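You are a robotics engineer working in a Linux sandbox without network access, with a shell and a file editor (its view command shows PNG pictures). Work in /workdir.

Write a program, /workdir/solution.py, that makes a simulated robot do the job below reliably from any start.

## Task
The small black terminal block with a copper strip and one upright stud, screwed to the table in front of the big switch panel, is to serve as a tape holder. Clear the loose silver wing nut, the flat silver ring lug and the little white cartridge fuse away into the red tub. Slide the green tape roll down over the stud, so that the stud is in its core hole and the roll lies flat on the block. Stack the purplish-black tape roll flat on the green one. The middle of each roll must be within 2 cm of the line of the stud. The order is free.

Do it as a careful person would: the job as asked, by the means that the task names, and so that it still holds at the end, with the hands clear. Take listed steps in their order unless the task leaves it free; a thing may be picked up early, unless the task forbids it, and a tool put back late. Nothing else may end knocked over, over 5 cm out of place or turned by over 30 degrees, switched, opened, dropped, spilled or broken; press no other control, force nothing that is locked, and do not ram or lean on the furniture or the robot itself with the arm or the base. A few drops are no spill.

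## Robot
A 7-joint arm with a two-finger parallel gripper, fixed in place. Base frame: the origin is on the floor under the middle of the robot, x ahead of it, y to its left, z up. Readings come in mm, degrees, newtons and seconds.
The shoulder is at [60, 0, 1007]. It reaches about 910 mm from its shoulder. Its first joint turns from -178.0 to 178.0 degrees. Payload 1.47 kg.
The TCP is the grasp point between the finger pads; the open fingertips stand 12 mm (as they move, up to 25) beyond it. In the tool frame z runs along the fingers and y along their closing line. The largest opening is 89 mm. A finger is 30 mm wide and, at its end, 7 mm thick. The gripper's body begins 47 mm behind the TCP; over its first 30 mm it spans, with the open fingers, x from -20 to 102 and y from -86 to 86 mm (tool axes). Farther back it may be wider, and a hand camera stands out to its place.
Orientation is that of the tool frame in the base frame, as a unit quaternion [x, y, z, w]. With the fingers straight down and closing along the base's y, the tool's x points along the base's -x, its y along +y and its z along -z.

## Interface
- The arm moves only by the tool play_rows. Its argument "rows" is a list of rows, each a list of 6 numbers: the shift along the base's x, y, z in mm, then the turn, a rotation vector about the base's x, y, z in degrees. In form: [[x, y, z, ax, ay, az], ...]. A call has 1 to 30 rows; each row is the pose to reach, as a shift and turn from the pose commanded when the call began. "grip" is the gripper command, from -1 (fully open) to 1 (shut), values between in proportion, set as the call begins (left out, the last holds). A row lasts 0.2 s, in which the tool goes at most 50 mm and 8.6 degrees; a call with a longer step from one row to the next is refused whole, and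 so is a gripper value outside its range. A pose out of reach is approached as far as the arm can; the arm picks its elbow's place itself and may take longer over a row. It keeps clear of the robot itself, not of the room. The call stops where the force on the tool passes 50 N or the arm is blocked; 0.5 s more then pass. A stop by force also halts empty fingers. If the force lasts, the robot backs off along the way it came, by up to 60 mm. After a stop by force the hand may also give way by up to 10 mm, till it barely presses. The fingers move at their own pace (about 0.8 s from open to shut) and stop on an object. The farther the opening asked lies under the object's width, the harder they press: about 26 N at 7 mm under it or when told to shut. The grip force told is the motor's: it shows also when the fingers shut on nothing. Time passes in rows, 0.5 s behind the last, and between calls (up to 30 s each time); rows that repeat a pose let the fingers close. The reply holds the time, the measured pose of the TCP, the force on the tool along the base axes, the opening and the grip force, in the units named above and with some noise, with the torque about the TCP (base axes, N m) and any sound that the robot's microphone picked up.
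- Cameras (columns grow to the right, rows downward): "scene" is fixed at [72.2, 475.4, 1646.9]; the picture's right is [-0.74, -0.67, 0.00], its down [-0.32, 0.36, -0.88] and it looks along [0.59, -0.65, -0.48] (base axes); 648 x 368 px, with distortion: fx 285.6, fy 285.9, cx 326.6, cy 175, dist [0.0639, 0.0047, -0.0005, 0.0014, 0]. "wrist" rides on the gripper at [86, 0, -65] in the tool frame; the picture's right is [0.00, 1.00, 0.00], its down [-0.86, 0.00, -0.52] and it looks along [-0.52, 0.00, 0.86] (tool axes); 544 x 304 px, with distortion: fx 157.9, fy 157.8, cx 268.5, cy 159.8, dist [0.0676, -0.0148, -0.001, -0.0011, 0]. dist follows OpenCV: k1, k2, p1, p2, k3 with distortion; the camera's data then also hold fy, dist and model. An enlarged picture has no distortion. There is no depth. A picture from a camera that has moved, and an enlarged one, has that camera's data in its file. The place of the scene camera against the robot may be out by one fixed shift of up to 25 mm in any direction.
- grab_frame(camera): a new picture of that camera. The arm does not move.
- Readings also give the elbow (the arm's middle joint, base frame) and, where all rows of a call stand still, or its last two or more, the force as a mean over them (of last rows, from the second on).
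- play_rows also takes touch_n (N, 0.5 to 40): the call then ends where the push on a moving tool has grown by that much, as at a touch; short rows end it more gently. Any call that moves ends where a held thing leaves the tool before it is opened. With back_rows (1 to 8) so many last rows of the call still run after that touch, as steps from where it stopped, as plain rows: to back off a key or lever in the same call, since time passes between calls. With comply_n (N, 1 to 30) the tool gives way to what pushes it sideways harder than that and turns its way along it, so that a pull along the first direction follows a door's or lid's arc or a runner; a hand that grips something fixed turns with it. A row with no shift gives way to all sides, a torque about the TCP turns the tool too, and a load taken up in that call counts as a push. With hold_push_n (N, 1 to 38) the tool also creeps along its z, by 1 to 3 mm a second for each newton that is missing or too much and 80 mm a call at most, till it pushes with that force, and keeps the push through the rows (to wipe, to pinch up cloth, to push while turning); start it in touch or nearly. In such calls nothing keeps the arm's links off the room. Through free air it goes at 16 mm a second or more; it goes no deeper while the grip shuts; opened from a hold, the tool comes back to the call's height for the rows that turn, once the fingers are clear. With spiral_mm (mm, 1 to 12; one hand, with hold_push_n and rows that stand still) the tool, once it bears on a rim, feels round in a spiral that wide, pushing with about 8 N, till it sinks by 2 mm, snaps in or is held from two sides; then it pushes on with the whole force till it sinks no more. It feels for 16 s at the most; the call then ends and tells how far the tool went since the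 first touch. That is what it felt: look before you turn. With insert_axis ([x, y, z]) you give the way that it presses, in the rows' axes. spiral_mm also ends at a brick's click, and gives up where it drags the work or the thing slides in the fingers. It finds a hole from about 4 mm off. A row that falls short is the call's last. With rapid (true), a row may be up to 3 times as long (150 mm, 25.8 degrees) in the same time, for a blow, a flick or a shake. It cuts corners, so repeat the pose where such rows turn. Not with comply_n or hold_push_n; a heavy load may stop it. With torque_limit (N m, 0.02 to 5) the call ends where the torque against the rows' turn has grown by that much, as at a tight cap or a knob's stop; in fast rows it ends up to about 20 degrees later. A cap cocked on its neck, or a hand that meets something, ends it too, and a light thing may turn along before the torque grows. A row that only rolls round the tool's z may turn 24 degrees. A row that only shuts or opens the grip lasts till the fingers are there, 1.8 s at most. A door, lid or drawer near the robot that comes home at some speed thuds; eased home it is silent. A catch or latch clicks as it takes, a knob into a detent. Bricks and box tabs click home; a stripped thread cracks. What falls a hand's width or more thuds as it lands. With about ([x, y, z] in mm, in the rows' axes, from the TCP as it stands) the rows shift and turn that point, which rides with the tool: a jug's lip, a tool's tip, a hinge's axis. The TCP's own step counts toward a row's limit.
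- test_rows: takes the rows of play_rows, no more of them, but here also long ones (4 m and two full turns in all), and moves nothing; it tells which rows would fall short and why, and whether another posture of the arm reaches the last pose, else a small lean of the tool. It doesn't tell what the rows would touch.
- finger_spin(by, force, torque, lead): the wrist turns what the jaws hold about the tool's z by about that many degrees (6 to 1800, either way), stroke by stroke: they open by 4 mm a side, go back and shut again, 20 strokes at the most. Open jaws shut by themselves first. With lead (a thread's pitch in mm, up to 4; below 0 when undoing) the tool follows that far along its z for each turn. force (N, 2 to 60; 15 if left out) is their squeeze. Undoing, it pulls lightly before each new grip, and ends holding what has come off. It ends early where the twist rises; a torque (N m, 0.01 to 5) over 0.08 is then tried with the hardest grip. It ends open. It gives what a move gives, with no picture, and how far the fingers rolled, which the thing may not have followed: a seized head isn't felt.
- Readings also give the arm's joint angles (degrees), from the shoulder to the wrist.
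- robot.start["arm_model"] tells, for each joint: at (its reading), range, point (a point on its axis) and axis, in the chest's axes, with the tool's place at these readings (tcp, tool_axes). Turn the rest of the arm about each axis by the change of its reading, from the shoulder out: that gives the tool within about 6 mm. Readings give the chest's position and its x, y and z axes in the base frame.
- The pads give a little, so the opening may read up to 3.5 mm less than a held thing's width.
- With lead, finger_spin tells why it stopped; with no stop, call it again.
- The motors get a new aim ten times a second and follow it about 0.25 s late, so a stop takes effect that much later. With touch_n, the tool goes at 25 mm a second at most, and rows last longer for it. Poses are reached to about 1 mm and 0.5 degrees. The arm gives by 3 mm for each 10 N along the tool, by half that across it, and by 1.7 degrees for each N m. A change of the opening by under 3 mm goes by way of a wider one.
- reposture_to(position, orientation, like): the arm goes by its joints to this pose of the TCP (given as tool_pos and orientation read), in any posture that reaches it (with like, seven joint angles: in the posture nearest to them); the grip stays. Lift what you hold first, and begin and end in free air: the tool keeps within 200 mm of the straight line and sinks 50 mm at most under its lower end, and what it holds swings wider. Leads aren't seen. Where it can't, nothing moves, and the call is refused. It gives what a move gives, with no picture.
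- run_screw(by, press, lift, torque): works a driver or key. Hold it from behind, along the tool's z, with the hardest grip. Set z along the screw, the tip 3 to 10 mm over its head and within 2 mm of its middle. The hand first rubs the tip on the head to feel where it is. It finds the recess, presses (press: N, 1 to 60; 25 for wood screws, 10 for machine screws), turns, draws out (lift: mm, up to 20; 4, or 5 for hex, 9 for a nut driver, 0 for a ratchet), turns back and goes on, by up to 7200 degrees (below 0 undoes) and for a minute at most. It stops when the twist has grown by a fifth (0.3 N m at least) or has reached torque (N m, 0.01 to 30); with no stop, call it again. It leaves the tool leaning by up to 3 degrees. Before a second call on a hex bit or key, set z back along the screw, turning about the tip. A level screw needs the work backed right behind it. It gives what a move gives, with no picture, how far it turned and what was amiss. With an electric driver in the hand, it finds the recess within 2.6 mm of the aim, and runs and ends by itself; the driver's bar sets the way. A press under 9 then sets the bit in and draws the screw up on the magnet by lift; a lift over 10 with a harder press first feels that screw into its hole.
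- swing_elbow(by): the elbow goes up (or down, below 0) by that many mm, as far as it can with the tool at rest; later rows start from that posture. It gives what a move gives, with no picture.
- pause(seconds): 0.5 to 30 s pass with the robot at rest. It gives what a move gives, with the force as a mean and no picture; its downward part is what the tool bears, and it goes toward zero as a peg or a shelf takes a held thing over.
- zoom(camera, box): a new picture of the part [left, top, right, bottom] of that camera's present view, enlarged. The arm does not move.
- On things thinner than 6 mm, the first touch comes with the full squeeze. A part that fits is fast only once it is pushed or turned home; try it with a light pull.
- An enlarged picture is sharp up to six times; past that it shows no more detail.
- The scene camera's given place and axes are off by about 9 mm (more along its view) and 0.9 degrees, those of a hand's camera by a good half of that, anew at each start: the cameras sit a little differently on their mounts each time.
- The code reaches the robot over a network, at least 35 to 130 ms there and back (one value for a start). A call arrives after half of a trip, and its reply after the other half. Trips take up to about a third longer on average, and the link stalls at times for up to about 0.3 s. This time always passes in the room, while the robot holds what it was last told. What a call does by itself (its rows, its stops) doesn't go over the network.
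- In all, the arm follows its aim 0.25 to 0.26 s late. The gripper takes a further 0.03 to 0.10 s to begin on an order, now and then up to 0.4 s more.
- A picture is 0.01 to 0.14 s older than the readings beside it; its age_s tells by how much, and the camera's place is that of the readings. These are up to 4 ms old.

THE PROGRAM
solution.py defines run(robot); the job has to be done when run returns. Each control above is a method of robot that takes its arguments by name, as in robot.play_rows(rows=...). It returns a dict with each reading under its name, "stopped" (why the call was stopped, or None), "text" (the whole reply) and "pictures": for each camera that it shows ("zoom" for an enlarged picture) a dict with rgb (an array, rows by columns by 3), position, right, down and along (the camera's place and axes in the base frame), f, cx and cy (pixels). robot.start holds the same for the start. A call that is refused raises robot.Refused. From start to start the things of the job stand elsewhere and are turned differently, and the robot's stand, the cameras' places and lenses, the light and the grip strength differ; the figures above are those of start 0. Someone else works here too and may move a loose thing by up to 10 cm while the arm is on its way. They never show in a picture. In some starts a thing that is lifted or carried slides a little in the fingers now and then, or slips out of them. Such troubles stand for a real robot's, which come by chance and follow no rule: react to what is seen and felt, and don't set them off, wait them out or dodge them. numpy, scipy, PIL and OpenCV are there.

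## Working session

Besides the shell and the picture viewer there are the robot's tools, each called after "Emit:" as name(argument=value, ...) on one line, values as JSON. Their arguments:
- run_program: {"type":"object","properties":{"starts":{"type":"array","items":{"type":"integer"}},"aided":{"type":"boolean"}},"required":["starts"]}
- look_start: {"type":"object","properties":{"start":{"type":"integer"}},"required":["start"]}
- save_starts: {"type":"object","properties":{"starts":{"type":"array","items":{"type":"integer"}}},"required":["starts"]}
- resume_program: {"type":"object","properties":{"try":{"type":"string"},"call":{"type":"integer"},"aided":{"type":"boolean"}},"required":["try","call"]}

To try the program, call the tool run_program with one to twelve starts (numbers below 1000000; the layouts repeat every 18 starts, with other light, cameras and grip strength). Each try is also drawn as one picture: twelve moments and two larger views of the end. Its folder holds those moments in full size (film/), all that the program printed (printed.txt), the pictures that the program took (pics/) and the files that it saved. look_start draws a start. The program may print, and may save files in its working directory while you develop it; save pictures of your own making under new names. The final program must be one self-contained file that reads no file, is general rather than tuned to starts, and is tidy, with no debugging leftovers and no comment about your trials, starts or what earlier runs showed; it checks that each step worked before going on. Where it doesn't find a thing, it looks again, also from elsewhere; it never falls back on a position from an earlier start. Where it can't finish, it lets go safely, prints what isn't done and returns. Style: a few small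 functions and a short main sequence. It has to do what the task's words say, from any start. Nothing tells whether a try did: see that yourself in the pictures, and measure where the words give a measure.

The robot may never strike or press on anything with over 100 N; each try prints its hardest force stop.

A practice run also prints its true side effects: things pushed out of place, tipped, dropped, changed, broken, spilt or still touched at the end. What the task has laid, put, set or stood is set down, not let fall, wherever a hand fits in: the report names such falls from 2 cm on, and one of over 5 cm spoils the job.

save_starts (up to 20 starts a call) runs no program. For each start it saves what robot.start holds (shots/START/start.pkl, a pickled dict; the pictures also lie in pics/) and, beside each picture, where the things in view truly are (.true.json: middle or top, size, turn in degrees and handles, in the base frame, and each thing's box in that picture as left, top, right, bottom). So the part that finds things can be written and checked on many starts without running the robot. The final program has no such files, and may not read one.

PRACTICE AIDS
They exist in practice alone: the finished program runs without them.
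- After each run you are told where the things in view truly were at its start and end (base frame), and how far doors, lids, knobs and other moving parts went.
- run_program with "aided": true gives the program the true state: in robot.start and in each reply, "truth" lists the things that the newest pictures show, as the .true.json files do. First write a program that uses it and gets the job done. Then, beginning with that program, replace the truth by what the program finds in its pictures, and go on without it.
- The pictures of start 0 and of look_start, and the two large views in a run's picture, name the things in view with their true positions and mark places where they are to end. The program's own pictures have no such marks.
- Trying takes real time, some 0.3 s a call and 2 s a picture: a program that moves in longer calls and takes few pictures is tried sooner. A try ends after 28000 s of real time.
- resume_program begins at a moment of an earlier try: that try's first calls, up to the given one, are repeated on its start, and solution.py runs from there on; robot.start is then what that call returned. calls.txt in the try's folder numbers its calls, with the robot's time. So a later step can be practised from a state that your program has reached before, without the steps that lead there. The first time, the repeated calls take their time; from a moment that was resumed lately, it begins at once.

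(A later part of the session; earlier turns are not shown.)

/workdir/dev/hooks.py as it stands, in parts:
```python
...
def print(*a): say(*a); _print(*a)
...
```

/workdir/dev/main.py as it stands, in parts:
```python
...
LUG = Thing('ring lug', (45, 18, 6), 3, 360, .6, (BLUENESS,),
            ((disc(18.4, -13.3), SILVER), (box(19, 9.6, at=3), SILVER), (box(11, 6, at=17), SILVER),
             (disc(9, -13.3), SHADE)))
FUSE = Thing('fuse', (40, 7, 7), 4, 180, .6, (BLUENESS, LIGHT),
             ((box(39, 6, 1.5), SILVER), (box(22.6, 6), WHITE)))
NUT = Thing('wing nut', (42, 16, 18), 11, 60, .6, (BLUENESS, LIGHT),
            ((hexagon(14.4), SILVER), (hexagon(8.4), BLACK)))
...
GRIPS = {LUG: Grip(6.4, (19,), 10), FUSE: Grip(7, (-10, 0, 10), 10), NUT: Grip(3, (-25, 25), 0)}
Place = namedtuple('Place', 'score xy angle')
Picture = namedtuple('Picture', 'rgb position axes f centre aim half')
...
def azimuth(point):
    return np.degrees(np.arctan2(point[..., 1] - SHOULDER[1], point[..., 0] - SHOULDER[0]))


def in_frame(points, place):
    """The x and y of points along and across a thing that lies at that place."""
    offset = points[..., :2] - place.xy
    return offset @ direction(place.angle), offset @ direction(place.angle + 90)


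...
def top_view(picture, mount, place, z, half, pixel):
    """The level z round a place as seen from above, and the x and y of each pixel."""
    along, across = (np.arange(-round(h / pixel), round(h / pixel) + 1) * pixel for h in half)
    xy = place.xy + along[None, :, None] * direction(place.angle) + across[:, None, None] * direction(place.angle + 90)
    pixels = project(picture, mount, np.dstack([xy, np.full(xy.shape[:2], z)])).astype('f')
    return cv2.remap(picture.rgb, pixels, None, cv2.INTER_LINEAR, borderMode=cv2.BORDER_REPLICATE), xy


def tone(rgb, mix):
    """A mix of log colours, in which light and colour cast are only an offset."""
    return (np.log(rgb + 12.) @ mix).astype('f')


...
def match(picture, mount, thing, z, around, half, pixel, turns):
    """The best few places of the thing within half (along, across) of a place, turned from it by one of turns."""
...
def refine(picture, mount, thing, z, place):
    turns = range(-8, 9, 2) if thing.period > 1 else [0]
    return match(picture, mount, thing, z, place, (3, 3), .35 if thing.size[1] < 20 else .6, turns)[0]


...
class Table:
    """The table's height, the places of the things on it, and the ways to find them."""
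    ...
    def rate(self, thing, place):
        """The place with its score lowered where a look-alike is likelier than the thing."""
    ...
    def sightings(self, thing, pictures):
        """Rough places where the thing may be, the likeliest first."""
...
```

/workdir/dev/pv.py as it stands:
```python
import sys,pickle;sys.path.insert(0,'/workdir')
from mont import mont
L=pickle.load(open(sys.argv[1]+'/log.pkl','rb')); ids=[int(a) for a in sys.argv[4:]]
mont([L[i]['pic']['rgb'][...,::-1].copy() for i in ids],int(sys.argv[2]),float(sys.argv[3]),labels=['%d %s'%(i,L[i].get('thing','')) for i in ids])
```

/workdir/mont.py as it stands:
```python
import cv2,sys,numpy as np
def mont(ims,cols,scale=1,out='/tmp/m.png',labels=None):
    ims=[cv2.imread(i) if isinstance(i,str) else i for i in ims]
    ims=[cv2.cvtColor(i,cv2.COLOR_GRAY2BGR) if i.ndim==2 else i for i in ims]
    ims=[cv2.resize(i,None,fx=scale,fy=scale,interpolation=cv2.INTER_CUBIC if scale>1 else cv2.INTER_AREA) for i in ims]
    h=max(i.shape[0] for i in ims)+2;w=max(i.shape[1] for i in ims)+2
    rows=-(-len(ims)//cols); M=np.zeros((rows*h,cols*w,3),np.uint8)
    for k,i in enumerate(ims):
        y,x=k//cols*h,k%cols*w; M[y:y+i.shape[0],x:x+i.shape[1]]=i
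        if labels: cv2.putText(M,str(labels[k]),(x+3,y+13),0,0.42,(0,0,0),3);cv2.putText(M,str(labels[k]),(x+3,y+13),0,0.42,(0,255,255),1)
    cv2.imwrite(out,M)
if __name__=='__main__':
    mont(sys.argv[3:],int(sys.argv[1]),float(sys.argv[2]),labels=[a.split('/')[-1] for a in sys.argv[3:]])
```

```bash
cd /workdir; head -30 runs/012_start2/trace.txt | cut -c1-200; head -70 runs/012_start2/calls.txt | cut -c1-260
```

```text
Setback: a pose is out of reach
Setback: a pose is out of reach
Setback: a pose is out of reach
Setback: a pose is out of reach
Setback: a pose is out of reach
  sight 14 terminal block 0.76 [380.2 525.3] err [-1.8  2.3] -1 z953.0 tilt0 next 0.43 [154.7 713.2]
  [126 p40] inspect terminal block [380.2 525.3] -> ('0.78', '[379.7 526.7]', 135) err [-2.3  3.7] -0 z953.0 tilt0
  shut 0.0 23.0 [ 365.   545.1 1030.5]
  [130] feel 14.9 [ 0.6  0.2 14.9] w 0.0
calib [3.9 2.5 0.6 0.3 0.2 0.2] z 939.9 err [-0.5  0.1] -0 z953.0 tilt0
  sight 14 tub 0.84 [477.5  65. ] err [-0.5 -3. ] 0 z962.0 tilt0 next 0.46 [160.9 714.5]
  sight 14 green roll 0.93 [298.5 420.5] err [ 0.5 -1.5] 0 z949.0 tilt0 next 0.38 [710.  217.5]
  sight 14 purple roll 0.84 [160.9 355. ] err [1.9 1. ] 0 z950.0 tilt0 next 0.54 [460.  75.]
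  sight 14 ring lug 0.82 [397.5 184.5] err [ 3.5 -0.5] -5 z943.0 tilt0 next 0.57 [103.4 663.2]
  sight 14 fuse 0.69 [392.7 613.8] err [0.7 0.8] 4 z943.0 tilt0 next 0.62 [117.5 624.4]
  sight 14 wing nut 0.66 [560.9 460.4] err [ 0.9 -0.6] -79 z949.0 tilt0 next 0.46 [401.2 168.8]
  [142 p45] inspect tub [477.5  65. ] -> ('0.91', '[477.8  67.9]', 171) err [-0.2 -0.1] 1 z962.0 tilt0
  changed 0
  [144 p46] inspect ring lug [397.5 184.5] -> ('0.84', '[395.2 185. ]', 119) err [ 1.2 -0. ] -0 z943.0 tilt0
  choose ring lug [381.3 210.4 943.8] hpr [ 118.7   15.  -180. ] az 32 cost 4.9 crowd 0.0
  [148] feel 5.3 [-0.5 -0.3  5.3] w 17.3
  shut 5.9 27.2 [383.9 204.4 968.2]
  [152 p47] inspect tub [477.8  67.9] -> ('0.92', '[478.4  67.8]', 171) err [ 0.4 -0.2] 1 z962.0 tilt0
  choose tub [496.7  65.  955.8] hpr [  -8.8   15.  -180. ] az 9 cost 7.8 crowd 0.0
  [154] feel 0.2 [ 0.2 -0.3  0.2] w 5.9
  [159 p48] inspect tub [478.4  67.8] -> ('0.92', '[477.8  67.9]', 171) err [-0.2 -0.1] 1 z962.0 tilt0
  changed 2365
  [161 p49] inspect tub [477.8  67.9] -> ('0.92', '[477.8  67.9]', 171) err [-0.2 -0.1] 1 z962.0 tilt0
  changed 0
  [163 p50] inspect fuse [392.7 613.8] -> ('0.72', '[392.6 613.3]', 210) err [0.6 0.3] -0 z943.0 tilt0
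1 2.6 s reposture_to
2 3.9 s play_rows
3 4.0 s zoom
4 5.7 s play_rows
5 5.8 s zoom
6 7.5 s play_rows
7 7.6 s zoom
8 8.7 s swing_elbow
9 10.6 s play_rows
10 10.6 s zoom
11 11.7 s swing_elbow
12 13.5 s play_rows
13 13.5 s zoom
14 14.6 s swing_elbow
15 16.3 s play_rows
16 16.4 s zoom
17 17.4 s swing_elbow
18 19.1 s play_rows
19 19.2 s zoom
20 20.1 s swing_elbow
21 22.4 s play_rows
22 22.4 s zoom
23 25.1 s play_rows
24 25.2 s zoom
25 27.7 s play_rows
26 27.8 s zoom
27 30.5 s play_rows
28 30.6 s zoom
29 33.1 s play_rows
30 33.9 s play_rows
31 34.8 s play_rows
32 35.6 s play_rows
33 37.4 s reposture_to
34 40.4 s play_rows
35 40.4 s zoom
36 41.5 s swing_elbow
37 43.2 s play_rows
38 43.2 s zoom
39 45.0 s play_rows
40 45.1 s zoom
41 46.8 s play_rows
42 46.9 s zoom
43 48.0 s swing_elbow
44 49.7 s play_rows
45 50.5 s play_rows
46 51.4 s play_rows
47 52.2 s play_rows
48 53.5 s reposture_to
49 56.5 s play_rows
50 56.5 s zoom
51 57.4 s swing_elbow
52 59.1 s play_rows
53 59.9 s play_rows
54 60.9 s play_rows
55 61.6 s play_rows
56 62.9 s reposture_to
57 65.1 s play_rows
58 65.2 s zoom
59 66.9 s play_rows
60 67.0 s zoom
61 68.7 s play_rows
62 68.8 s zoom
63 69.9 s swing_elbow
64 71.6 s play_rows
65 71.7 s zoom
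66 72.7 s swing_elbow
67 74.5 s play_rows
68 74.5 s zoom
69 75.5 s swing_elbow
70 77.3 s play_rows
```

```bash
cd /workdir; ls runs/012_start4 runs/012_start4/film | head -40; sed -n 52,66p runs/012_start4/calls.txt | cut -c1-300; cat runs/012_start4/printed.txt | head -20
```

```text
runs/012_start4:
calls.txt
film
film.png
log.pkl
pics
printed.txt
solution.py
trace.txt

runs/012_start4/film:
00_0s.png
01_16s.png
02_33s.png
03_59s.png
04_85s.png
05_101s.png
06_122s.png
07_149s.png
08_175s.png
09_219s.png
10_257s.png
11_302s.png
52 78.9 s play_rows
53 79.0 s zoom
54 83.0 s play_rows
55 83.1 s zoom
56 84.6 s play_rows
57 86.0 s play_rows
58 87.2 s play_rows
59 88.0 s play_rows
60 88.8 s play_rows
61 89.8 s play_rows
62 91.2 s play_rows
63 95.3 s play_rows
64 95.4 s zoom
65 99.4 s play_rows
66 99.5 s zoom
Setback: the fingers did not get hold of the ring lug
Setback: the fingers did not get hold of the ring lug
Setback: the fingers did not get hold of the ring lug
Setback: the fingers did not get hold of the ring lug
Setback: the fingers did not get hold of the ring lug
Setback: the fingers did not get hold of the ring lug
Not done: stow the ring lug
```

```bash
cd /workdir/dev; python3 pv.py ../runs/012_start4 2 0.7 20 14 11 12; cat ../tab3.py | head -40
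```

```text
import pickle,json,sys,numpy as np
names=set()
for i in range(18):
    T={}
    for c in('scene','wrist'):
        for t in json.load(open(f'shots/{i}/pics/000_{c}.true.json'))['things']: T[t['name']]=t
    names|=set(T)
    p=T['terminal post']; a=np.radians(p['yaw']+90); c,s=np.cos(a),np.sin(a)
    Rm=np.array([[c,s],[-s,c]])
    out=f'{i:2d} post r={np.hypot(p["centre"][0]-60,p["centre"][1]):.0f} a={p["yaw"]+90:4.0f} |'
    for n in ['cartridge fuse','ring lug','wing nut','insulating tape','tape roll','dead cell tub']:
        if n not in T: out+=' '*30+'|'; continue
        t=T[n]; d=Rm@(np.array(t['centre'][:2])-p['centre'][:2])
        out+=f' {n[:4]} {d[0]:4.0f},{d[1]:4.0f} y{(t["yaw"]-p["yaw"]-90+90)%180-90:4.0f} r{np.hypot(t["centre"][0]-60,t["centre"][1]):4.0f} |'
    print(out)
    for n in T:
        if n not in ['cartridge fuse','ring lug','wing nut','insulating tape','tape roll','dead cell tub','terminal post']: print('     ',T[n])
print(names)
```

View /tmp/m.png

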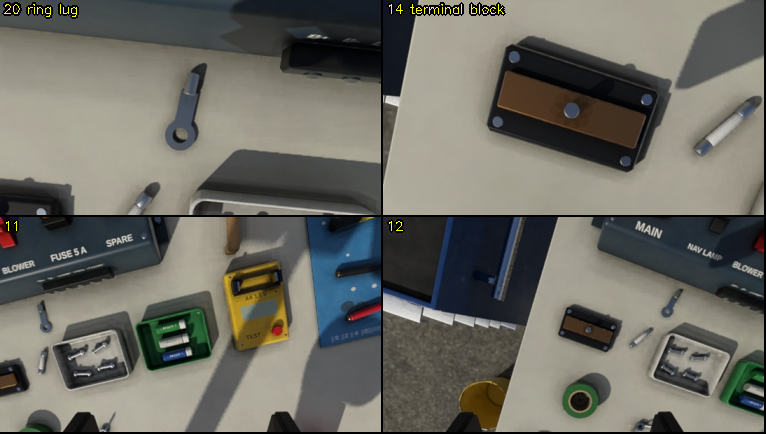

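```bash
cd /workdir; python3 -c "
from PIL import Image
im=Image.open('runs/012_start4/film/04_85s.png');print(im.size)
"; cat mont.py
```

```text
(640, 400)
import cv2,sys,numpy as np
def mont(ims,cols,scale=1,out='/tmp/m.png',labels=None):
    ims=[cv2.imread(i) if isinstance(i,str) else i for i in ims]
    ims=[cv2.cvtColor(i,cv2.COLOR_GRAY2BGR) if i.ndim==2 else i for i in ims]
    ims=[cv2.resize(i,None,fx=scale,fy=scale,interpolation=cv2.INTER_CUBIC if scale>1 else cv2.INTER_AREA) for i in ims]
    h=max(i.shape[0] for i in ims)+2;w=max(i.shape[1] for i in ims)+2
    rows=-(-len(ims)//cols); M=np.zeros((rows*h,cols*w,3),np.uint8)
    for k,i in enumerate(ims):
        y,x=k//cols*h,k%cols*w; M[y:y+i.shape[0],x:x+i.shape[1]]=i
        if labels: cv2.putText(M,str(labels[k]),(x+3,y+13),0,0.42,(0,0,0),3);cv2.putText(M,str(labels[k]),(x+3,y+13),0,0.42,(0,255,255),1)
    cv2.imwrite(out,M)
if __name__=='__main__':
    mont(sys.argv[3:],int(sys.argv[1]),float(sys.argv[2]),labels=[a.split('/')[-1] for a in sys.argv[3:]])
```

View /workdir/runs/012_start4/film/04_85s.png

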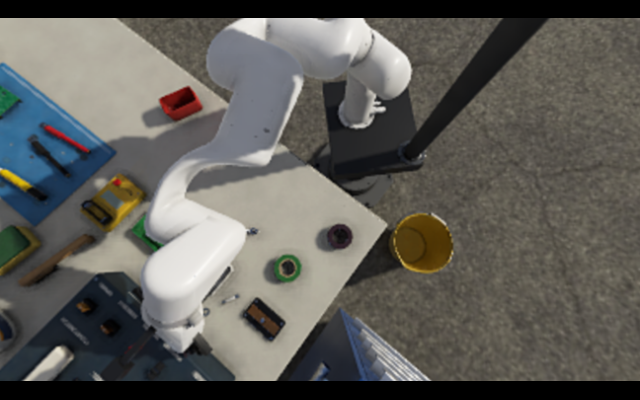

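```bash
cd /workdir; python3 tab3.py | grep -v "^     " | cut -c1-220; cat dev/base.py; cat dev/e4.py
```

```text
 0 post r=680 a=   0 | cart  -73, -39 y -35 r 608 | ring -159,-188 y  60 r 554 | wing -245, -14 y -66 r 435 | insu -155, -24 y -33 r 526 | tape -265,-141 y -77 r 438 | dead -257,-314 y  42 r 527 |
 1 post r=682 a=   0 | cart   16, -82 y -27 r 697 | ring -124,-130 y -46 r 562 | wing -227, -62 y  -8 r 453 | insu -162, -18 y -90 r 519 | tape -285,-215 y -14 r 428 | dead -299,-325 y -20 r 470 |
 2 post r=614 a=  45 | cart   71,  57 y -15 r 697 | ring -231,-247 y  74 r 382 | wing   82,-170 y  66 r 680 | insu -131, -12 y -88 r 484 | tape -277,  38 y  39 r 368 | dead -254,-390 y  35 r 423 |
 3 post r=630 a=   0 | cart   35,  55 y  73 r 667 | ring -288, -52 y  75 r 346 | wing -284,-347 y -33 r 490 | insu -141, -16 y  89 r 489 | tape -208,-139 y  15 r 444 | dead -303,-457 y  31 r 562 |
 4 post r=676 a=  45 | cart   16, -88 y -29 r 672 | ring   84,-117 y  -7 r 736 | wing -132,-151 y -53 r 517 | insu -118, -28 y  50 r 555 | tape -252,  24 y -54 r 451 | dead -268,-513 y  67 r 497 |
 5 post r=630 a=   0 | cart  -40, -91 y -84 r 597 | ring -210,-197 y -42 r 464 | wing -176,-412 y -23 r 613 | insu -146, -16 y  23 r 484 | tape -279,  19 y -53 r 352 | dead -281,-270 y   1 r 441 |
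 6 post r=732 a=   0 |                              | ring  -91, -42 y -37 r 646 | wing -277,-363 y -27 r 613 | insu -170, -30 y -90 r 566 | tape -103,-217 y  81 r 681 | dead -218,-218 y  -4 r 578 |
 7 post r=732 a=   0 | cart  -44, -79 y -54 r 698 | ring -271,  -9 y -34 r 463 | wing -165,-321 y -24 r 676 | insu -123, -28 y -21 r 612 | tape -290, -91 y -85 r 462 | dead -250,-198 y -41 r 540 |
 8 post r=680 a=   0 | cart  -94, -36 y -18 r 587 | ring -317,-270 y -72 r 452 | wing -278,-415 y -34 r 578 | insu -169, -41 y -66 r 513 | tape -270,-108 y -61 r 424 | dead -302,-493 y  85 r 621 |
 9 post r=682 a=   0 | cart  -85,-139 y  26 r 602 | ring -303,-295 y  -5 r 450 | wing -229,-250 y  31 r 493 | insu -133, -12 y -23 r 548 | tape -209,-155 y  88 r 483 | dead -205,-545 y  20 r 686 |
10 post r=649 a=  45 | cart  -75, -45 y -72 r 573 | ring -334,-220 y -42 r 360 | wing  -90,-110 y  83 r 562 | insu -186, -40 y -57 r 462 | tape -136,-321 y   0 r 583 | dead -286,-470 y  13 r 560 |
11 post r=730 a=   0 |                              | ring -309,-184 y  -3 r 459 | wing -290,-352 y -78 r 563 | insu -157, -16 y -31 r 573 | tape -229,-208 y  -9 r 542 | dead -181,-379 y  13 r 667 |
12 post r=630 a=   0 |                              | ring -260, -58 y -37 r 375 | wing -328, -99 y  26 r 318 | insu -174, -47 y -12 r 458 | tape -227,-164 y  80 r 435 | dead -148,-504 y -30 r 697 |
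13 post r=630 a=   0 | cart   59,  13 y -21 r 689 | ring -312,-267 y  -7 r 415 | wing -198,-454 y  16 r 627 | insu -170, -30 y -90 r 461 | tape -116,-141 y  -7 r 533 | dead -120,-257 y  11 r 571 |
14 post r=614 a=  45 | cart   90, -62 y  -9 r 692 | ring  -64,  46 y  75 r 565 | wing -265,-339 y  65 r 386 | insu -175, -45 y   4 r 434 | tape -331,  17 y -89 r 310 | dead -150,-158 y  30 r 448 |
15 post r=630 a=   0 | cart   22, -81 y  69 r 657 | ring -269,  -6 y  14 r 361 | wing -290,-408 y  -9 r 531 | insu -148, -11 y -35 r 482 | tape -169,-340 y  41 r 573 | dead -255,-523 y  63 r 644 |
16 post r=630 a=   0 | cart   42, -31 y -43 r 673 | ring  -94,-366 y  85 r 649 | wing -154,-101 y  76 r 487 | insu -141, -13 y  -4 r 489 | tape -192,-225 y  52 r 492 | dead -278,-423 y  13 r 550 |
17 post r=647 a= -45 | cart  -84,  39 y -54 r 565 | ring   84,-112 y  13 r 739 | wing  -77, -60 y -18 r 572 | insu -170, -43 y  45 r 478 | tape -322,-265 y  88 r 415 | dead  -97,-323 y  -5 r 634 |
{'insulating tape', 'wing nut', 'ring lug', 'dead cell tub', 'AA cell', 'terminal post', 'tape roll', 'screw tray', 'cartridge fuse', 'machine screw'}
import numpy as np, pickle, time, cv2
from scipy.spatial.transform import Rotation as Rot
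SH = np.array([60., 0, 1007])
def down(yaw, lean=0, az=None):
    R = Rot.from_euler('z', yaw, degrees=True) * Rot.from_euler('x', 180, degrees=True)
    a = np.radians(yaw if az is None else az)
    return Rot.from_rotvec(np.radians(lean) * np.array([np.sin(a), -np.cos(a), 0])) * R
def azim(p): return np.degrees(np.arctan2(p[1], p[0] - 60))
def polar(r, a, z): return np.array([60 + r * np.cos(np.radians(a)), r * np.sin(np.radians(a)), z])
class Arm:
    def __init__(s, robot):
        s.r = robot; s.last = robot.start; s.log = []; s.truth = {}; s.note(robot.start)
        w = robot.start['pictures']['wrist']; s.raw = w
        s.cp = s.R.inv().apply(w['position'] - s.p)
        s.cR = s.R.inv().as_matrix() @ np.array([w['right'], w['down'], w['along']]).T
    def note(s, r):
        for t in r.get('truth', []): s.truth[t['name']] = t
    @property
    def p(s): return np.array(s.last['tool_pos'])
    @property
    def R(s): return Rot.from_quat(s.last['orientation'])
    def rows(s, p, R, step=45):
        d = np.array(p) - s.p; w = (R * s.R.inv()).as_rotvec(degrees=True)
        n = int(max(1, np.ceil(np.linalg.norm(d) / step), np.ceil(np.linalg.norm(w) / 8)))
        return [list(map(float, np.r_[d, w] * (k + 1) / n)) for k in range(n)]
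    def go(s, p, R=None, step=45, hold=1, **k):
        R = s.R if R is None else R
        rows = s.rows(p, R, step)
        s.last = s.r.play_rows(rows=(rows + rows[-1:] * hold)[:30], **k)
        s.say('go %s' % np.round(p, 1)); return s.last
    def say(s, m):
        l = s.last
        if VERBOSE or l["stopped"]: print(m, l['tool_pos'], l['joint angles'], 'w', l['gripper_width'], l['grip_force'], 'F', l['force'], (l['stopped'] or '')[:90], [t for t in l['text'].split('\n') if ':' not in t or 'sound' in t or 'heard' in t])
    def grip(s, w):
        s.last = s.r.play_rows(rows=[[0] * 6], grip=float(np.clip(1 - 2 * w / 89, -1, 1))); s.say('grip %s' % w)
    def repose(s, p, R):
        a = azim(p); x = R.apply([1, 0, 0]); rel = (np.degrees(np.arctan2(x[1], x[0])) - a + 180) % 360 - 180
        s.last = s.r.reposture_to(position=list(map(float, p)), orientation=list(R.as_quat()), like=[a, 0, 0, 90, 0, 90, -rel]); s.say('repose')
    def zoom(s, tag, box, camera='wrist'):
        r = s.r.zoom(camera=camera, box=[float(b) for b in box]); s.note(r)
        s.log.append(dict(tag=tag, pic=r['pictures']['zoom'], p=s.p, q=s.R.as_quat(), w=s.last['gripper_width'], truth=r.get('truth')))
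    def zoom_at(s, tag, P, half):
        c = s.p + s.R.apply(s.cp); v = (s.R.as_matrix() @ s.cR).T @ (np.array(P) - c)
        u = np.array([s.raw['cx'], s.raw['cy']]) + s.raw['f'] * v[:2] / v[2]; h = s.raw['f'] * half / v[2]
        s.zoom(tag, np.clip([u[0] - h, u[1] - h, u[0] + h, u[1] + h], 0, [544, 304, 544, 304]))
    def cam_to(s, c, R, **k): return s.go(np.array(c) - R.apply(s.cp), R, **k)
    def save(s): pickle.dump(dict(log=s.log, truth=s.truth, start=s.r.start), open('log.pkl', 'wb'))
def att(h, pitch=0, roll=0): return Rot.from_euler('ZYX', [h, -pitch, 180 + roll], degrees=True)
def stretch(p, R):
    z = R.apply([0, 0, 1]); v = np.array(p) - 247 * z - SH; a = v @ z
    return np.hypot(a, np.linalg.norm(v - a * z) - 76)
VERBOSE=False
def wrap(a): return (a+180)%360-180
def trial(a,n,shift,pitch,w,rise,shut=0,push=0):
    c=np.array(a.truth[n]['centre'][:2]); a.cam_to(np.r_[c,1140],att(azim(c),20)); a.zoom_at('look',np.r_[c,945],60)
    t=a.truth[n]; c=np.array(t['centre'][:2]); y=t['yaw']; u=np.array([np.cos(np.radians(y)),np.sin(np.radians(y))])
    flip=abs(wrap(y-azim(c)))>90; h=y+180*flip
    R=att(h,pitch); bite=np.array([-np.clip(.7*pitch,-11,11),0,25.1])
    g=np.r_[c+shift*u,940]; p=g-R.apply(bite)
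    low=min((p+R.apply([sx*15,0,25.1]))[2] for sx in(-1,1)); p[2]+=940-low
    a.go(p+[0,0,40],R,grip=1-2*w/89); a.go(p+[0,0,6],R,step=5,hold=0); a.go(p+[0,0,-4],R,step=1,touch_n=3,hold=0)
    z0=a.p[2]
    if rise: a.go(a.p+[0,0,rise])
    z1=a.p[2]
    if push: a.last=a.r.play_rows(rows=[[0]*6]*5,grip=1-2*shut/89,hold_push_n=push)
    else: a.grip(shut)
    z2=a.p[2]; w2=a.last['gripper_width']; f2=a.last['grip_force']; s2=a.last['stopped']; q=a.p
    a.go(a.p+[0,0,30],step=10); a.go(a.p+[40,0,30]); a.go(a.p+[-40,0,-30]);w3=a.last['gripper_width']
    a.zoom_at('%s %s %s %s'%(shift,pitch,rise,push),a.p+R.apply([0,0,25]),50)
    print('>>>',n,'shift',shift,'pitch',pitch,'rise',rise,'shut',shut,'push',push,'| z',round(z0-p[2],1),round(z1-z0,1),round(z2-z1,1),'w',w2,f2,w3,bool(s2),t['centre'],t['yaw'],a.truth[n]['centre'],a.truth[n]['yaw'],a.truth[n]['tilt'])
    a.go(q+[0,0,1],step=5,touch_n=3); a.grip(w); a.go(a.p+[0,0,50])
def run(robot):
    a = Arm(robot)
    P = np.array(a.truth['terminal post']['centre']); az0=azim(P)-20
    R = att(az0, 25); a.repose(polar(500, az0, 1300) - R.apply(a.cp), R)
    a.zoom('far',[0,0,544,304])
    for args in [(12,0,21,0),(12,0,21,1.5),(12,0,21,0,0,5),(12,0,21,0,5),(-13,0,30,0),(-13,0,30,1.5),(28,0,20,0),(12,20,21,0),(-13,20,30,0),(17,20,21,0)]: trial(a,'ring lug',*args)
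    for args in [(25,0,15,1.5),(23,0,15,1.5),(23,0,15,0),(0,0,28,1.5),(0,20,28,1.5)]: trial(a,'wing nut',*args)
    a.save()
```

```bash
cd /workdir; cat > solution.py <<'E'
def run(robot):
    print(robot.start['text'])
E
```

```text
(no output)
```

Emit:
resume_program(try="012_start2", call=44)

```text
start 2: the program ran to its end; ended at 50 s after 0 calls; force stops 0; side effects: none; picture: runs/013_start2/film.png
truly, at the start (base frame, mm): wing nut middle [560.0, 461.0, 949.0], turned 111.0 degrees; dead cell tub middle [478.0, 68.0, 962.0], turned 80.0 degrees; ring lug middle [394.0, 185.0, 943.0], turned 119.0 degrees; cartridge fuse middle [392.0, 613.0, 943.0], turned -150.0 degrees; insulating tape middle [298.0, 422.0, 949.0], turned -43.0 degrees; terminal post middle [382.0, 523.0, 953.0], turned -45.0 degrees; tape roll middle [159.0, 354.0, 950.0], turned 84.0 degrees
truly, at the end (base frame, mm): wing nut middle [560.0, 461.0, 949.0], turned 111.0 degrees; dead cell tub middle [478.0, 68.0, 962.0], turned 80.0 degrees; ring lug middle [394.0, 185.0, 943.0], turned 119.0 degrees; cartridge fuse middle [392.0, 613.0, 943.0], turned -150.0 degrees; insulating tape middle [298.0, 422.0, 949.0], turned -43.0 degrees; terminal post middle [382.0, 523.0, 953.0], turned -45.0 degrees; tape roll middle [159.0, 354.0, 950.0], turned 84.0 degrees
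truly, parts that move: blower switch turns from -15 (shut) to 15 (open) degrees: -15 at the start, -15 to -15 on the way, -15 at the end; nav lamp switch turns from -15 (shut) to 15 (open) degrees: -15 at the start, -15 to -15 on the way, -15 at the end; float switch turns from 0 (shut) to 35 (open) degrees: -0 at the start, -0 to -0 on the way, -0 at the end
t: 49.7
tool_pos: [357.3, -181.7, 1192.4]
orientation: [0.947, -0.27, 0.169, 0.047]
force: [0.3, -0.5, -0.6]
torque: [-0.01, 0.01, 0.02]
gripper_width: 88.6
grip_force: 0.1
joint angles: [-1.7, -40.0, -16.8, 118.5, -16.1, 80.6, 15.2]
elbow: [-90.1, -12.5, 1264.3]
joints allow a turn about the tool's z of: [230.0, -230.0]
chest position: [0.0, -0.1, 1007.1]
chest axes: [[1.0, 0.0, 0.0], [0.0, 1.0, 0.0], [0.0, 0.0, 1.0]]
```

```bash
cd /workdir; cat > solution.py <<'E'
def run(robot):
    print(robot.start['tool_pos'], robot.start['joint angles'])
    for k in range(2):
        r=robot.play_rows(rows=[[0]*6]*3); print('still',r['tool_pos'])
    for by in (300,-20,300,-20,300,-20,300):
        r=robot.swing_elbow(by=by); print(by,r['tool_pos'],r['elbow'],r['text'][:120].split('t: ')[0])
        r=robot.play_rows(rows=[[0]*6]*3); print('still',r['tool_pos'],r['elbow'])
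E
```

```text
(no output)
```

Emit:
resume_program(try="012_start2", call=44)

```text
start 2: the program ran to its end; ended at 68 s after 16 calls; force stops 0; side effects: none; picture: runs/014_start2/film.png
truly, at the start (base frame, mm): wing nut middle [560.0, 461.0, 949.0], turned 111.0 degrees; dead cell tub middle [478.0, 68.0, 962.0], turned 80.0 degrees; ring lug middle [394.0, 185.0, 943.0], turned 119.0 degrees; cartridge fuse middle [392.0, 613.0, 943.0], turned -150.0 degrees; insulating tape middle [298.0, 422.0, 949.0], turned -43.0 degrees; terminal post middle [382.0, 523.0, 953.0], turned -45.0 degrees; tape roll middle [159.0, 354.0, 950.0], turned 84.0 degrees
truly, at the end (base frame, mm): wing nut middle [560.0, 461.0, 949.0], turned 111.0 degrees; dead cell tub middle [478.0, 68.0, 962.0], turned 80.0 degrees; ring lug middle [394.0, 185.0, 943.0], turned 119.0 degrees; cartridge fuse middle [392.0, 613.0, 943.0], turned -150.0 degrees; insulating tape middle [298.0, 422.0, 949.0], turned -43.0 degrees; terminal post middle [382.0, 523.0, 953.0], turned -45.0 degrees; tape roll middle [159.0, 354.0, 950.0], turned 84.0 degrees
[357.3, -181.7, 1192.4] [-1.7, -40.0, -16.8, 118.5, -16.1, 80.6, 15.2]
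still [357.3, -181.7, 1192.3]
still [357.3, -181.7, 1192.4]
300 [357.5, -181.7, 1192.3] [-80.5, 22.2, 1270.9] 
still [357.4, -181.7, 1192.4] [-80.5, 22.2, 1270.9]
-20 [357.4, -181.8, 1192.4] [-96.3, -59.9, 1253.5] 
still [357.4, -181.7, 1192.4] [-96.3, -59.9, 1253.5]
300 [357.5, -181.5, 1192.5] [-82.8, 7.8, 1268.4] 
still [357.4, -181.5, 1192.7] [-82.8, 7.8, 1268.4]
-20 [357.6, -181.6, 1192.8] [-98.8, -58.5, 1255.0] 
still [357.5, -181.5, 1192.6] [-98.8, -58.5, 1255.0]
300 [357.5, -181.4, 1192.5] [-84.5, 7.7, 1268.5] 
still [357.4, -181.5, 1192.7] [-84.5, 7.7, 1268.5]
-20 [357.5, -181.5, 1192.7] [-98.1, -53.8, 1251.2] 
still [357.5, -181.5, 1192.6] [-98.1, -53.8, 1251.2]
300 [357.4, -181.6, 1192.4] [-86.5, 5.7, 1267.2] 
still [357.4, -181.5, 1192.7] [-85.8, 5.8, 1268.3]
```

```bash
cd /workdir/dev; cat > off.py <<'E'
import sys,pickle,glob,numpy as np,importlib
sys.path.insert(0,'/workdir')
import main as M
from mont import mont
np.set_printoptions(precision=2,suppress=True,linewidth=200)
TN = {'ring lug': 'ring lug', 'fuse': 'cartridge fuse', 'wing nut': 'wing nut', 'tub': 'dead cell tub', 'terminal block': 'terminal post', 'green roll': 'insulating tape', 'purple roll': 'tape roll'}
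THINGS=[M.BLOCK,M.TUB,M.GREEN_ROLL,M.PURPLE_ROLL,M.LUG,M.FUSE,M.NUT]
def load(d):
    L=pickle.load(open(d+'/log.pkl','rb'))
    k=next(i for i,l in enumerate(L) if l.get('thing')=='terminal block')
    S=L[k-14:k]; T={}
    for l in S:
        for t in l['truth'] or []: T[t['name']]=t
    l=next(l for l in L[k+5:] if 'mount' in l)
    t=M.Table(None); t.mount,t.z=l['mount'],l['z']
    return t,[M.Picture(**s['pic']) for s in S],T,L
def true(T,th):
    t=T[TN[th.name]]; return M.Place(1,np.array(t['centre'][:2]),t['yaw']+90*(th is M.TUB))
E
python3 - <<'E'
import sys;sys.path.insert(0,'/workdir/dev')
from off import *
t,P,T,L=load('/workdir/runs/012_start3')
for th in THINGS[:4]: t.places[th]=true(T,th)
p=true(T,M.FUSE); print(p)
ims=[]
for i,pic in enumerate(P):
    a,b=M.in_frame(p.xy,M.Place(0,pic.aim,M.azimuth(pic.aim)))
    if abs(a)<.9*185 and abs(b)<1.4*185:
        r=M.match(pic,t.mount,M.FUSE,t.z+4,p._replace(angle=M.azimuth(pic.aim)),(6,6),1.25,range(0,180,10)); print(i,a,b,r[0])
        ims.append(M.top_view(pic,t.mount,p._replace(angle=0),t.z+4,(70,70),.5)[0][...,::-1])
for s in t.sightings(M.FUSE,P)[:8]:
    print(s)
    pic=min(P,key=lambda q:np.linalg.norm(q.aim-s.xy))
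    ims.append(M.top_view(pic,t.mount,s._replace(angle=0),t.z+4,(70,70),.5)[0][...,::-1])
mont(ims,5,.8)
E
```

```text
Place(score=1, xy=array([725.,  55.]), angle=-107.0)
10 -5.0 55.0 Place(score=np.float32(0.5272441), xy=array([721.25,  52.5 ]), angle=np.float64(40.0))
Place(score=np.float32(0.6428919), xy=array([ 169.32, -765.62]), angle=np.float64(-66.00000000000001))
Place(score=np.float32(0.6372379), xy=array([ 227.16, -765.42]), angle=np.float64(73.99999999999999))
Place(score=np.float32(0.63144), xy=array([406.89, 254.99]), angle=np.float64(114.0))
Place(score=np.float32(0.63094485), xy=array([386.47, 284.42]), angle=np.float64(64.0))
Place(score=np.float32(0.62945354), xy=array([348.19, 254.41]), angle=np.float64(114.0))
Place(score=np.float32(0.6286017), xy=array([225.97, 310.3 ]), angle=np.float64(246.0))
Place(score=np.float32(0.6186678), xy=array([367.76, 254.61]), angle=np.float64(74.0))
Place(score=np.float32(0.6165204), xy=array([623.94, 246.26]), angle=np.float64(112.0))
```

View /tmp/m.png

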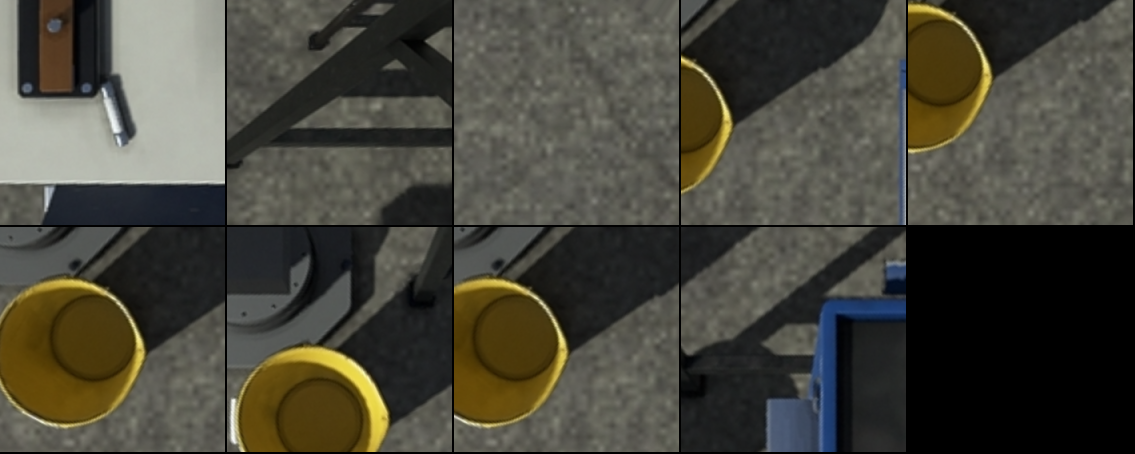

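```bash
cd /workdir/dev; cat ev2.py | head -50; python3 - <<'E'
import pickle
L=pickle.load(open('/workdir/runs/007_start3/log.pkl','rb'))
print(type(L), L.keys() if isinstance(L,dict) else len(L))
print([(l['tag'],l['pic']['rgb'].shape) for l in L['log']])
E
```

```text
import pickle,glob,sys,time,numpy as np
sys.path.insert(0,'/workdir')
from main import *
np.set_printoptions(precision=2,suppress=True,linewidth=220)
E=pickle.load(open('E.pkl','rb'))
TN={LUG:'ring lug',FUSE:'cartridge fuse',NUT:'wing nut',TUB:'dead cell tub',BLOCK:'terminal post',GREEN_ROLL:'insulating tape',PURPLE_ROLL:'tape roll'}
def pic(l,sh,aim):
    p=l['pic']; return Picture(p['rgb'],p['position']-sh,np.array([p['right'],p['down'],p['along']]).T,p['f'],np.array([p['cx'],p['cy']]),np.array(aim[:2],float))
DS=[(f,pickle.load(open(f,'rb')),e,sh) for f,(e,sh) in E.items()]
if __name__=='__main__':
  for th,n in TN.items():
    if sys.argv[1:] and n not in sys.argv[1:]: continue
    R=[];F=[];t0=time.time()
    for f,D,e,sh in DS:
        T=D['truth'][n]; fa=(-1,'')
        for l in D['log']:
            if l['tag'] not in TN.values(): continue
            p=pic(l,sh,D['truth'][l['tag']]['centre']); z=940+th.face
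            for k,c in enumerate(spot(p,e,th,z,(50,90))[:2]):
                r=refine(p,e,th,z,c); d=r.xy-T['centre'][:2]
                if l['tag']==n and k==0: R.append([r.score,c.score,*d,wrap((r.angle-T['yaw']-90*(th is TUB))*360/th.period)*th.period/360])
                elif np.hypot(*d)>th.size[0]*.7: fa=max(fa,(r.score,l['tag']))
        F.append(fa)
    print(n,round(time.time()-t0)); print(np.array(R).T); print(' false',[(round(float(a),2),b[:6]) for a,b in sorted(F)[::-1][:6]])
<class 'dict'> dict_keys(['log', 'truth', 'start'])
[('far', (307, 544, 3)), ('near', (307, 544, 3)), ('far', (307, 544, 3)), ('near', (307, 544, 3)), ('far', (307, 544, 3)), ('near', (307, 544, 3)), ('far', (307, 544, 3)), ('near', (307, 544, 3)), ('cal', (307, 544, 3)), ('cal', (307, 544, 3)), ('cal', (307, 544, 3)), ('cal', (307, 544, 3)), ('cal', (307, 544, 3)), ('wing nut', (307, 544, 3)), ('oblique', (307, 544, 3)), ('ring lug', (307, 544, 3)), ('terminal post', (307, 544, 3)), ('cartridge fuse', (307, 544, 3)), ('insulating tape', (307, 544, 3)), ('tape roll', (307, 544, 3)), ('dead cell tub', (307, 544, 3))]
```

```bash
cd /workdir/dev; cat >> off.py <<'E'
def old():
    E=pickle.load(open('/workdir/dev/E.pkl','rb')); out=[]
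    for f,(e,sh) in E.items():
        D=pickle.load(open(f if f.startswith('/') else '/workdir/dev/'+f,'rb')); t=M.Table(None); t.mount=e; T=D['truth']
        def pic(l,aim,half):
            p=l['pic']; return M.Picture(p['rgb'],p['position']-sh,np.array([p['right'],p['down'],p['along']]).T,p['f'],np.array([p['cx'],p['cy']]),np.array(aim[:2],float),half)
        C={th:[pic(l,T[l['tag']]['centre'],65) for l in D['log'] if l['tag']==TN[th.name]] for th in THINGS}
        out.append((f.split('/')[-2],t,C,T))
    return out
def new(pat='/workdir/runs/0*_start*/trace.txt'):
    out=[]
    for f in sorted(glob.glob(pat)):
        d=f[:-10]
        if int(d.split('/')[-1][:3])<11: continue
        try: t,P,T,L=load(d)
        except Exception: continue
        if len(P)<14 or any(TN[th.name] not in T for th in THINGS): continue
        C={}
        for th in THINGS:
            C[th]=[]
            for l in L:
                tt={x['name']:x for x in l['truth'] or []}.get(TN[th.name])
                if l.get('thing')==th.name and tt and l['pic']['half']<100 and np.linalg.norm(np.subtract(tt['centre'][:2],T[TN[th.name]]['centre'][:2]))<2 and np.linalg.norm(l['pic']['aim']-tt['centre'][:2])<30: C[th].append(M.Picture(**l['pic']))
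        out.append((d.split('/')[-1],t,C,T,P))
    return out
def inview(pic,xy):
    a,b=M.in_frame(xy,M.Place(0,pic.aim,M.azimuth(pic.aim))); return abs(a)<.9*pic.half and abs(b)<1.4*pic.half
E
python3 - <<'E'
import sys;sys.path.insert(0,'/workdir/dev')
from off import *
import os;os.chdir('/workdir/dev')
ims=[];lb=[]
def add(n,t,pic,p):
    v=M.top_view(pic,t.mount,p,t.z+4,(30,13),.4)[0]
    b=M.tone(v,M.BLUENESS); b=np.clip((b-np.median(b))*400+100,0,255).astype('u1')
    r=M.match(pic,t.mount,M.FUSE,t.z+4,p,(2,2),1.25 if pic.half>100 else .35,[-3,0,3])[0]
    ims.append(np.vstack([v[...,::-1],np.dstack([b]*3)])); lb.append('%s %.2f'%(n[-7:],r.score))
for n,t,C,T in old(): add(n,t,C[M.FUSE][0],true(T,M.FUSE))
for n,t,C,T,P in new():
    p=true(T,M.FUSE)
    if C[M.FUSE]: add(n,t,C[M.FUSE][0],p)
    for pic in P:
        if inview(pic,p.xy): add('S'+n[9:],t,pic,p)
mont(ims,8,1,labels=lb)
E
```

```text
(no output)
```

View /tmp/m.png

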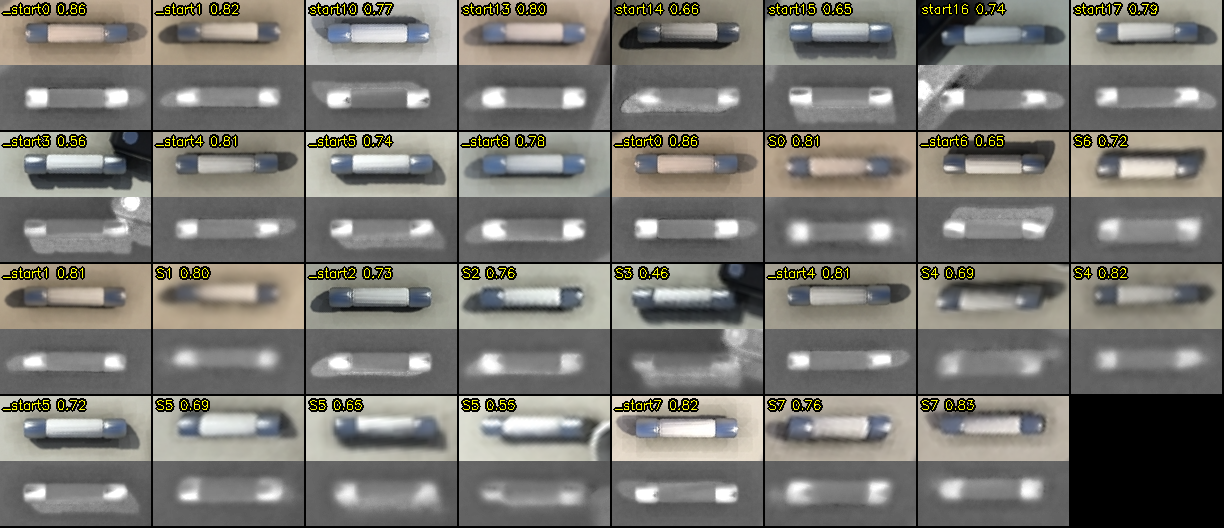

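```bash
cd /workdir/dev; nproc; cat > opt1.py <<'E'
from off import *
from multiprocessing import Pool
import cv2; cv2.setNumThreads(1)
OLD,NEW=old(),new()
def score(args):
    key,th=args; base={'f':M.FUSE,'l':M.LUG,'n':M.NUT}[key]
    M.GRIPS[th]=M.GRIPS[base]
    ct,cf,st,sf,rank=[],[],[],[],[]
    for r in OLD+NEW:
        n,t,C,T=r[:4]; p=true(T,base); t.places={o:true(T,o) for o in THINGS[:4]}
        for o,pics in C.items():
            for pic in pics[:1]:
                for s in t.sightings(th,[pic])[:2]:
                    s=t.rate(th,M.refine(pic,t.mount,th,t.z+th.face,s))
                    if np.linalg.norm(s.xy-p.xy)<5:
                        if o is base: ct.append(s.score)
                    elif np.linalg.norm(s.xy-p.xy)>30: cf.append(s.score)
        if len(r)>4:
            S=t.sightings(th,r[4]); d=np.array([np.linalg.norm(s.xy-p.xy) for s in S]); sc=np.array([s.score for s in S])
            st.append(max(sc[d<8],default=0)); sf.append(sc[d>30].max()); rank.append(int((sc[d>30]>st[-1]).sum()))
    return 'close true %s (%d) false %s | survey true %s false %s rank %s'%(np.sort(ct)[:4],len(ct),np.sort(cf)[::-1][:3],np.array(st),np.array(sf),rank)
def run(variants):
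    with Pool(4) as pool:
        for (name,_,_),r in zip(variants,pool.imap(score,[v[1:] for v in variants])): print(name,r,flush=True)
def blue(k): return (-1+k/3,k/3,1+k/3)
if __name__=='__main__':
    V=[]
    for k in (0,.1,.2,.3):
        V.append(('f k%.1f'%k,'f',M.FUSE._replace(tones=(blue(k),M.LIGHT))))
    for k in (.1,.2,.3):
        V.append(('f only k%.1f'%k,'f',M.FUSE._replace(tones=(blue(k),))))
    for k in (0,.1,.2):
        V.append(('l k%.1f'%k,'l',M.LUG._replace(tones=(blue(k),))))
        V.append(('n k%.1f'%k,'n',M.NUT._replace(tones=(blue(k),M.LIGHT))))
    run(V)
E
time python3 opt1.py
```

```text
2Traceback (most recent call last):
  File "/workdir/dev/opt1.py", line 35, in <module>
    run(V)
    ~~~^^^
  File "/workdir/dev/opt1.py", line 24, in run
    for (name,_,_),r in zip(variants,pool.imap(score,[v[1:] for v in variants])): print(name,r,flush=True)
                        ~~~^^^^^^^^^^^^^^^^^^^^^^^^^^^^^^^^^^^^^^^^^^^^^^^^^^^^^
    raise value
    put(task)
    ~~~^^^^^^
    self._send_bytes(_ForkingPickler.dumps(obj))
                     ~~~~~~~~~~~~~~~~~~~~~^^^^^
    cls(buf, protocol).dump(obj)
    ~~~~~~~~~~~~~~~~~~~~~~~^^^^^
AttributeError: Can't get local object 'box.<locals>.distance'

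real	0m0.653s
user	0m0.638s
sys	0m0.166s
```

```bash
cd /workdir/dev; python3 - <<'E'
s=open('opt1.py').read()
s=s.replace("""    with Pool(4) as pool:
        for (name,_,_),r in zip(variants,pool.imap(score,[v[1:] for v in variants])): print(name,r,flush=True)""","""    global VAR; VAR=variants
    with Pool(2) as pool:
        for (name,_,_),r in zip(variants,pool.imap(one,range(len(variants)))): print(name,r,flush=True)
def one(i): return score(VAR[i][1:])""")
open('opt1.py','w').write(s)
E
time python3 opt1.py
```

```text
f k0.0 close true [0.65 0.65 0.66 0.71] (18) false [0.63 0.62 0.6 ] | survey true [0.78 0.73 0.77 0.69 0.   0.83 0.7  0.79] false [0.62 0.65 0.65 0.62 0.64 0.65 0.64 0.63] rank [0, 0, 0, 0, 55, 0, 0, 0]
f k0.1 close true [0.62 0.68 0.68 0.68] (19) false [0.56 0.56 0.56] | survey true [0.77 0.74 0.76 0.69 0.52 0.82 0.71 0.79] false [0.57 0.56 0.55 0.57 0.56 0.58 0.58 0.56] rank [0, 0, 0, 0, 12, 0, 0, 0]
f k0.2 close true [0.64 0.67 0.69 0.71] (19) false [0.54 0.52 0.52] | survey true [0.77 0.72 0.73 0.69 0.53 0.8  0.71 0.78] false [0.52 0.54 0.58 0.57 0.57 0.53 0.55 0.51] rank [0, 0, 0, 0, 1, 0, 0, 0]
f k0.3 close true [0.63 0.65 0.68 0.72] (19) false [0.56 0.55 0.54] | survey true [0.76 0.71 0.72 0.69 0.54 0.77 0.73 0.77] false [0.56 0.58 0.61 0.58 0.61 0.54 0.59 0.55] rank [0, 0, 0, 0, 2, 0, 0, 0]
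f only k0.1 close true [0.72 0.8  0.81 0.81] (19) false [0.74 0.64 0.6 ] | survey true [0.75 0.77 0.72 0.72 0.61 0.81 0.77 0.8 ] false [0.64 0.62 0.62 0.65 0.62 0.61 0.62 0.6 ] rank [0, 0, 0, 0, 1, 0, 0, 0]
f only k0.2 close true [0.74 0.77 0.8  0.82] (19) false [0.67 0.63 0.6 ] | survey true [0.74 0.73 0.67 0.67 0.   0.77 0.77 0.81] false [0.65 0.7  0.66 0.71 0.67 0.7  0.65 0.68] rank [0, 0, 0, 4, 51, 0, 0, 0]
f only k0.3 close true [0.71 0.72 0.78 0.79] (19) false [0.74 0.7  0.69] | survey true [0.73 0.7  0.64 0.   0.   0.72 0.74 0.8 ] false [0.72 0.75 0.73 0.76 0.74 0.78 0.72 0.75] rank [0, 13, 19, 54, 52, 2, 0, 0]
l k0.0 close true [0.8  0.83 0.84 0.84] (20) false [0.49 0.48 0.48] | survey true [0.85 0.81 0.78 0.82 0.78 0.82 0.85 0.84] false [0.55 0.55 0.58 0.57 0.59 0.5  0.61 0.55] rank [0, 0, 0, 0, 0, 0, 0, 0]
n k0.0 close true [0.81 0.83 0.83 0.84] (20) false [0.79 0.72 0.68] | survey true [0.77 0.74 0.69 0.66 0.68 0.69 0.64 0.75] false [0.64 0.55 0.53 0.46 0.54 0.52 0.57 0.57] rank [0, 0, 0, 0, 0, 0, 0, 0]
l k0.1 close true [0.81 0.84 0.85 0.87] (20) false [0.53 0.51 0.5 ] | survey true [0.86 0.78 0.77 0.82 0.76 0.81 0.84 0.84] false [0.56 0.56 0.56 0.57 0.58 0.49 0.6  0.54] rank [0, 0, 0, 0, 0, 0, 0, 0]
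n k0.1 close true [0.83 0.85 0.86 0.86] (20) false [0.81 0.75 0.71] | survey true [0.78 0.73 0.66 0.7  0.68 0.68 0.62 0.76] false [0.69 0.59 0.55 0.5  0.54 0.54 0.57 0.6 ] rank [0, 0, 0, 0, 0, 0, 0, 0]
l k0.2 close true [0.8  0.83 0.83 0.85] (20) false [0.56 0.55 0.55] | survey true [0.86 0.74 0.74 0.8  0.74 0.77 0.82 0.83] false [0.57 0.57 0.54 0.57 0.57 0.5  0.58 0.55] rank [0, 0, 0, 0, 0, 0, 0, 0]
n k0.2 close true [0.85 0.86 0.87 0.87] (20) false [0.83 0.77 0.73] | survey true [0.8  0.73 0.67 0.73 0.68 0.69 0.63 0.78] false [0.71 0.61 0.55 0.52 0.56 0.56 0.59 0.63] rank [0, 0, 0, 0, 0, 0, 0, 0]
real	2m49.382s
user	5m27.061s
sys	0m3.339s
```

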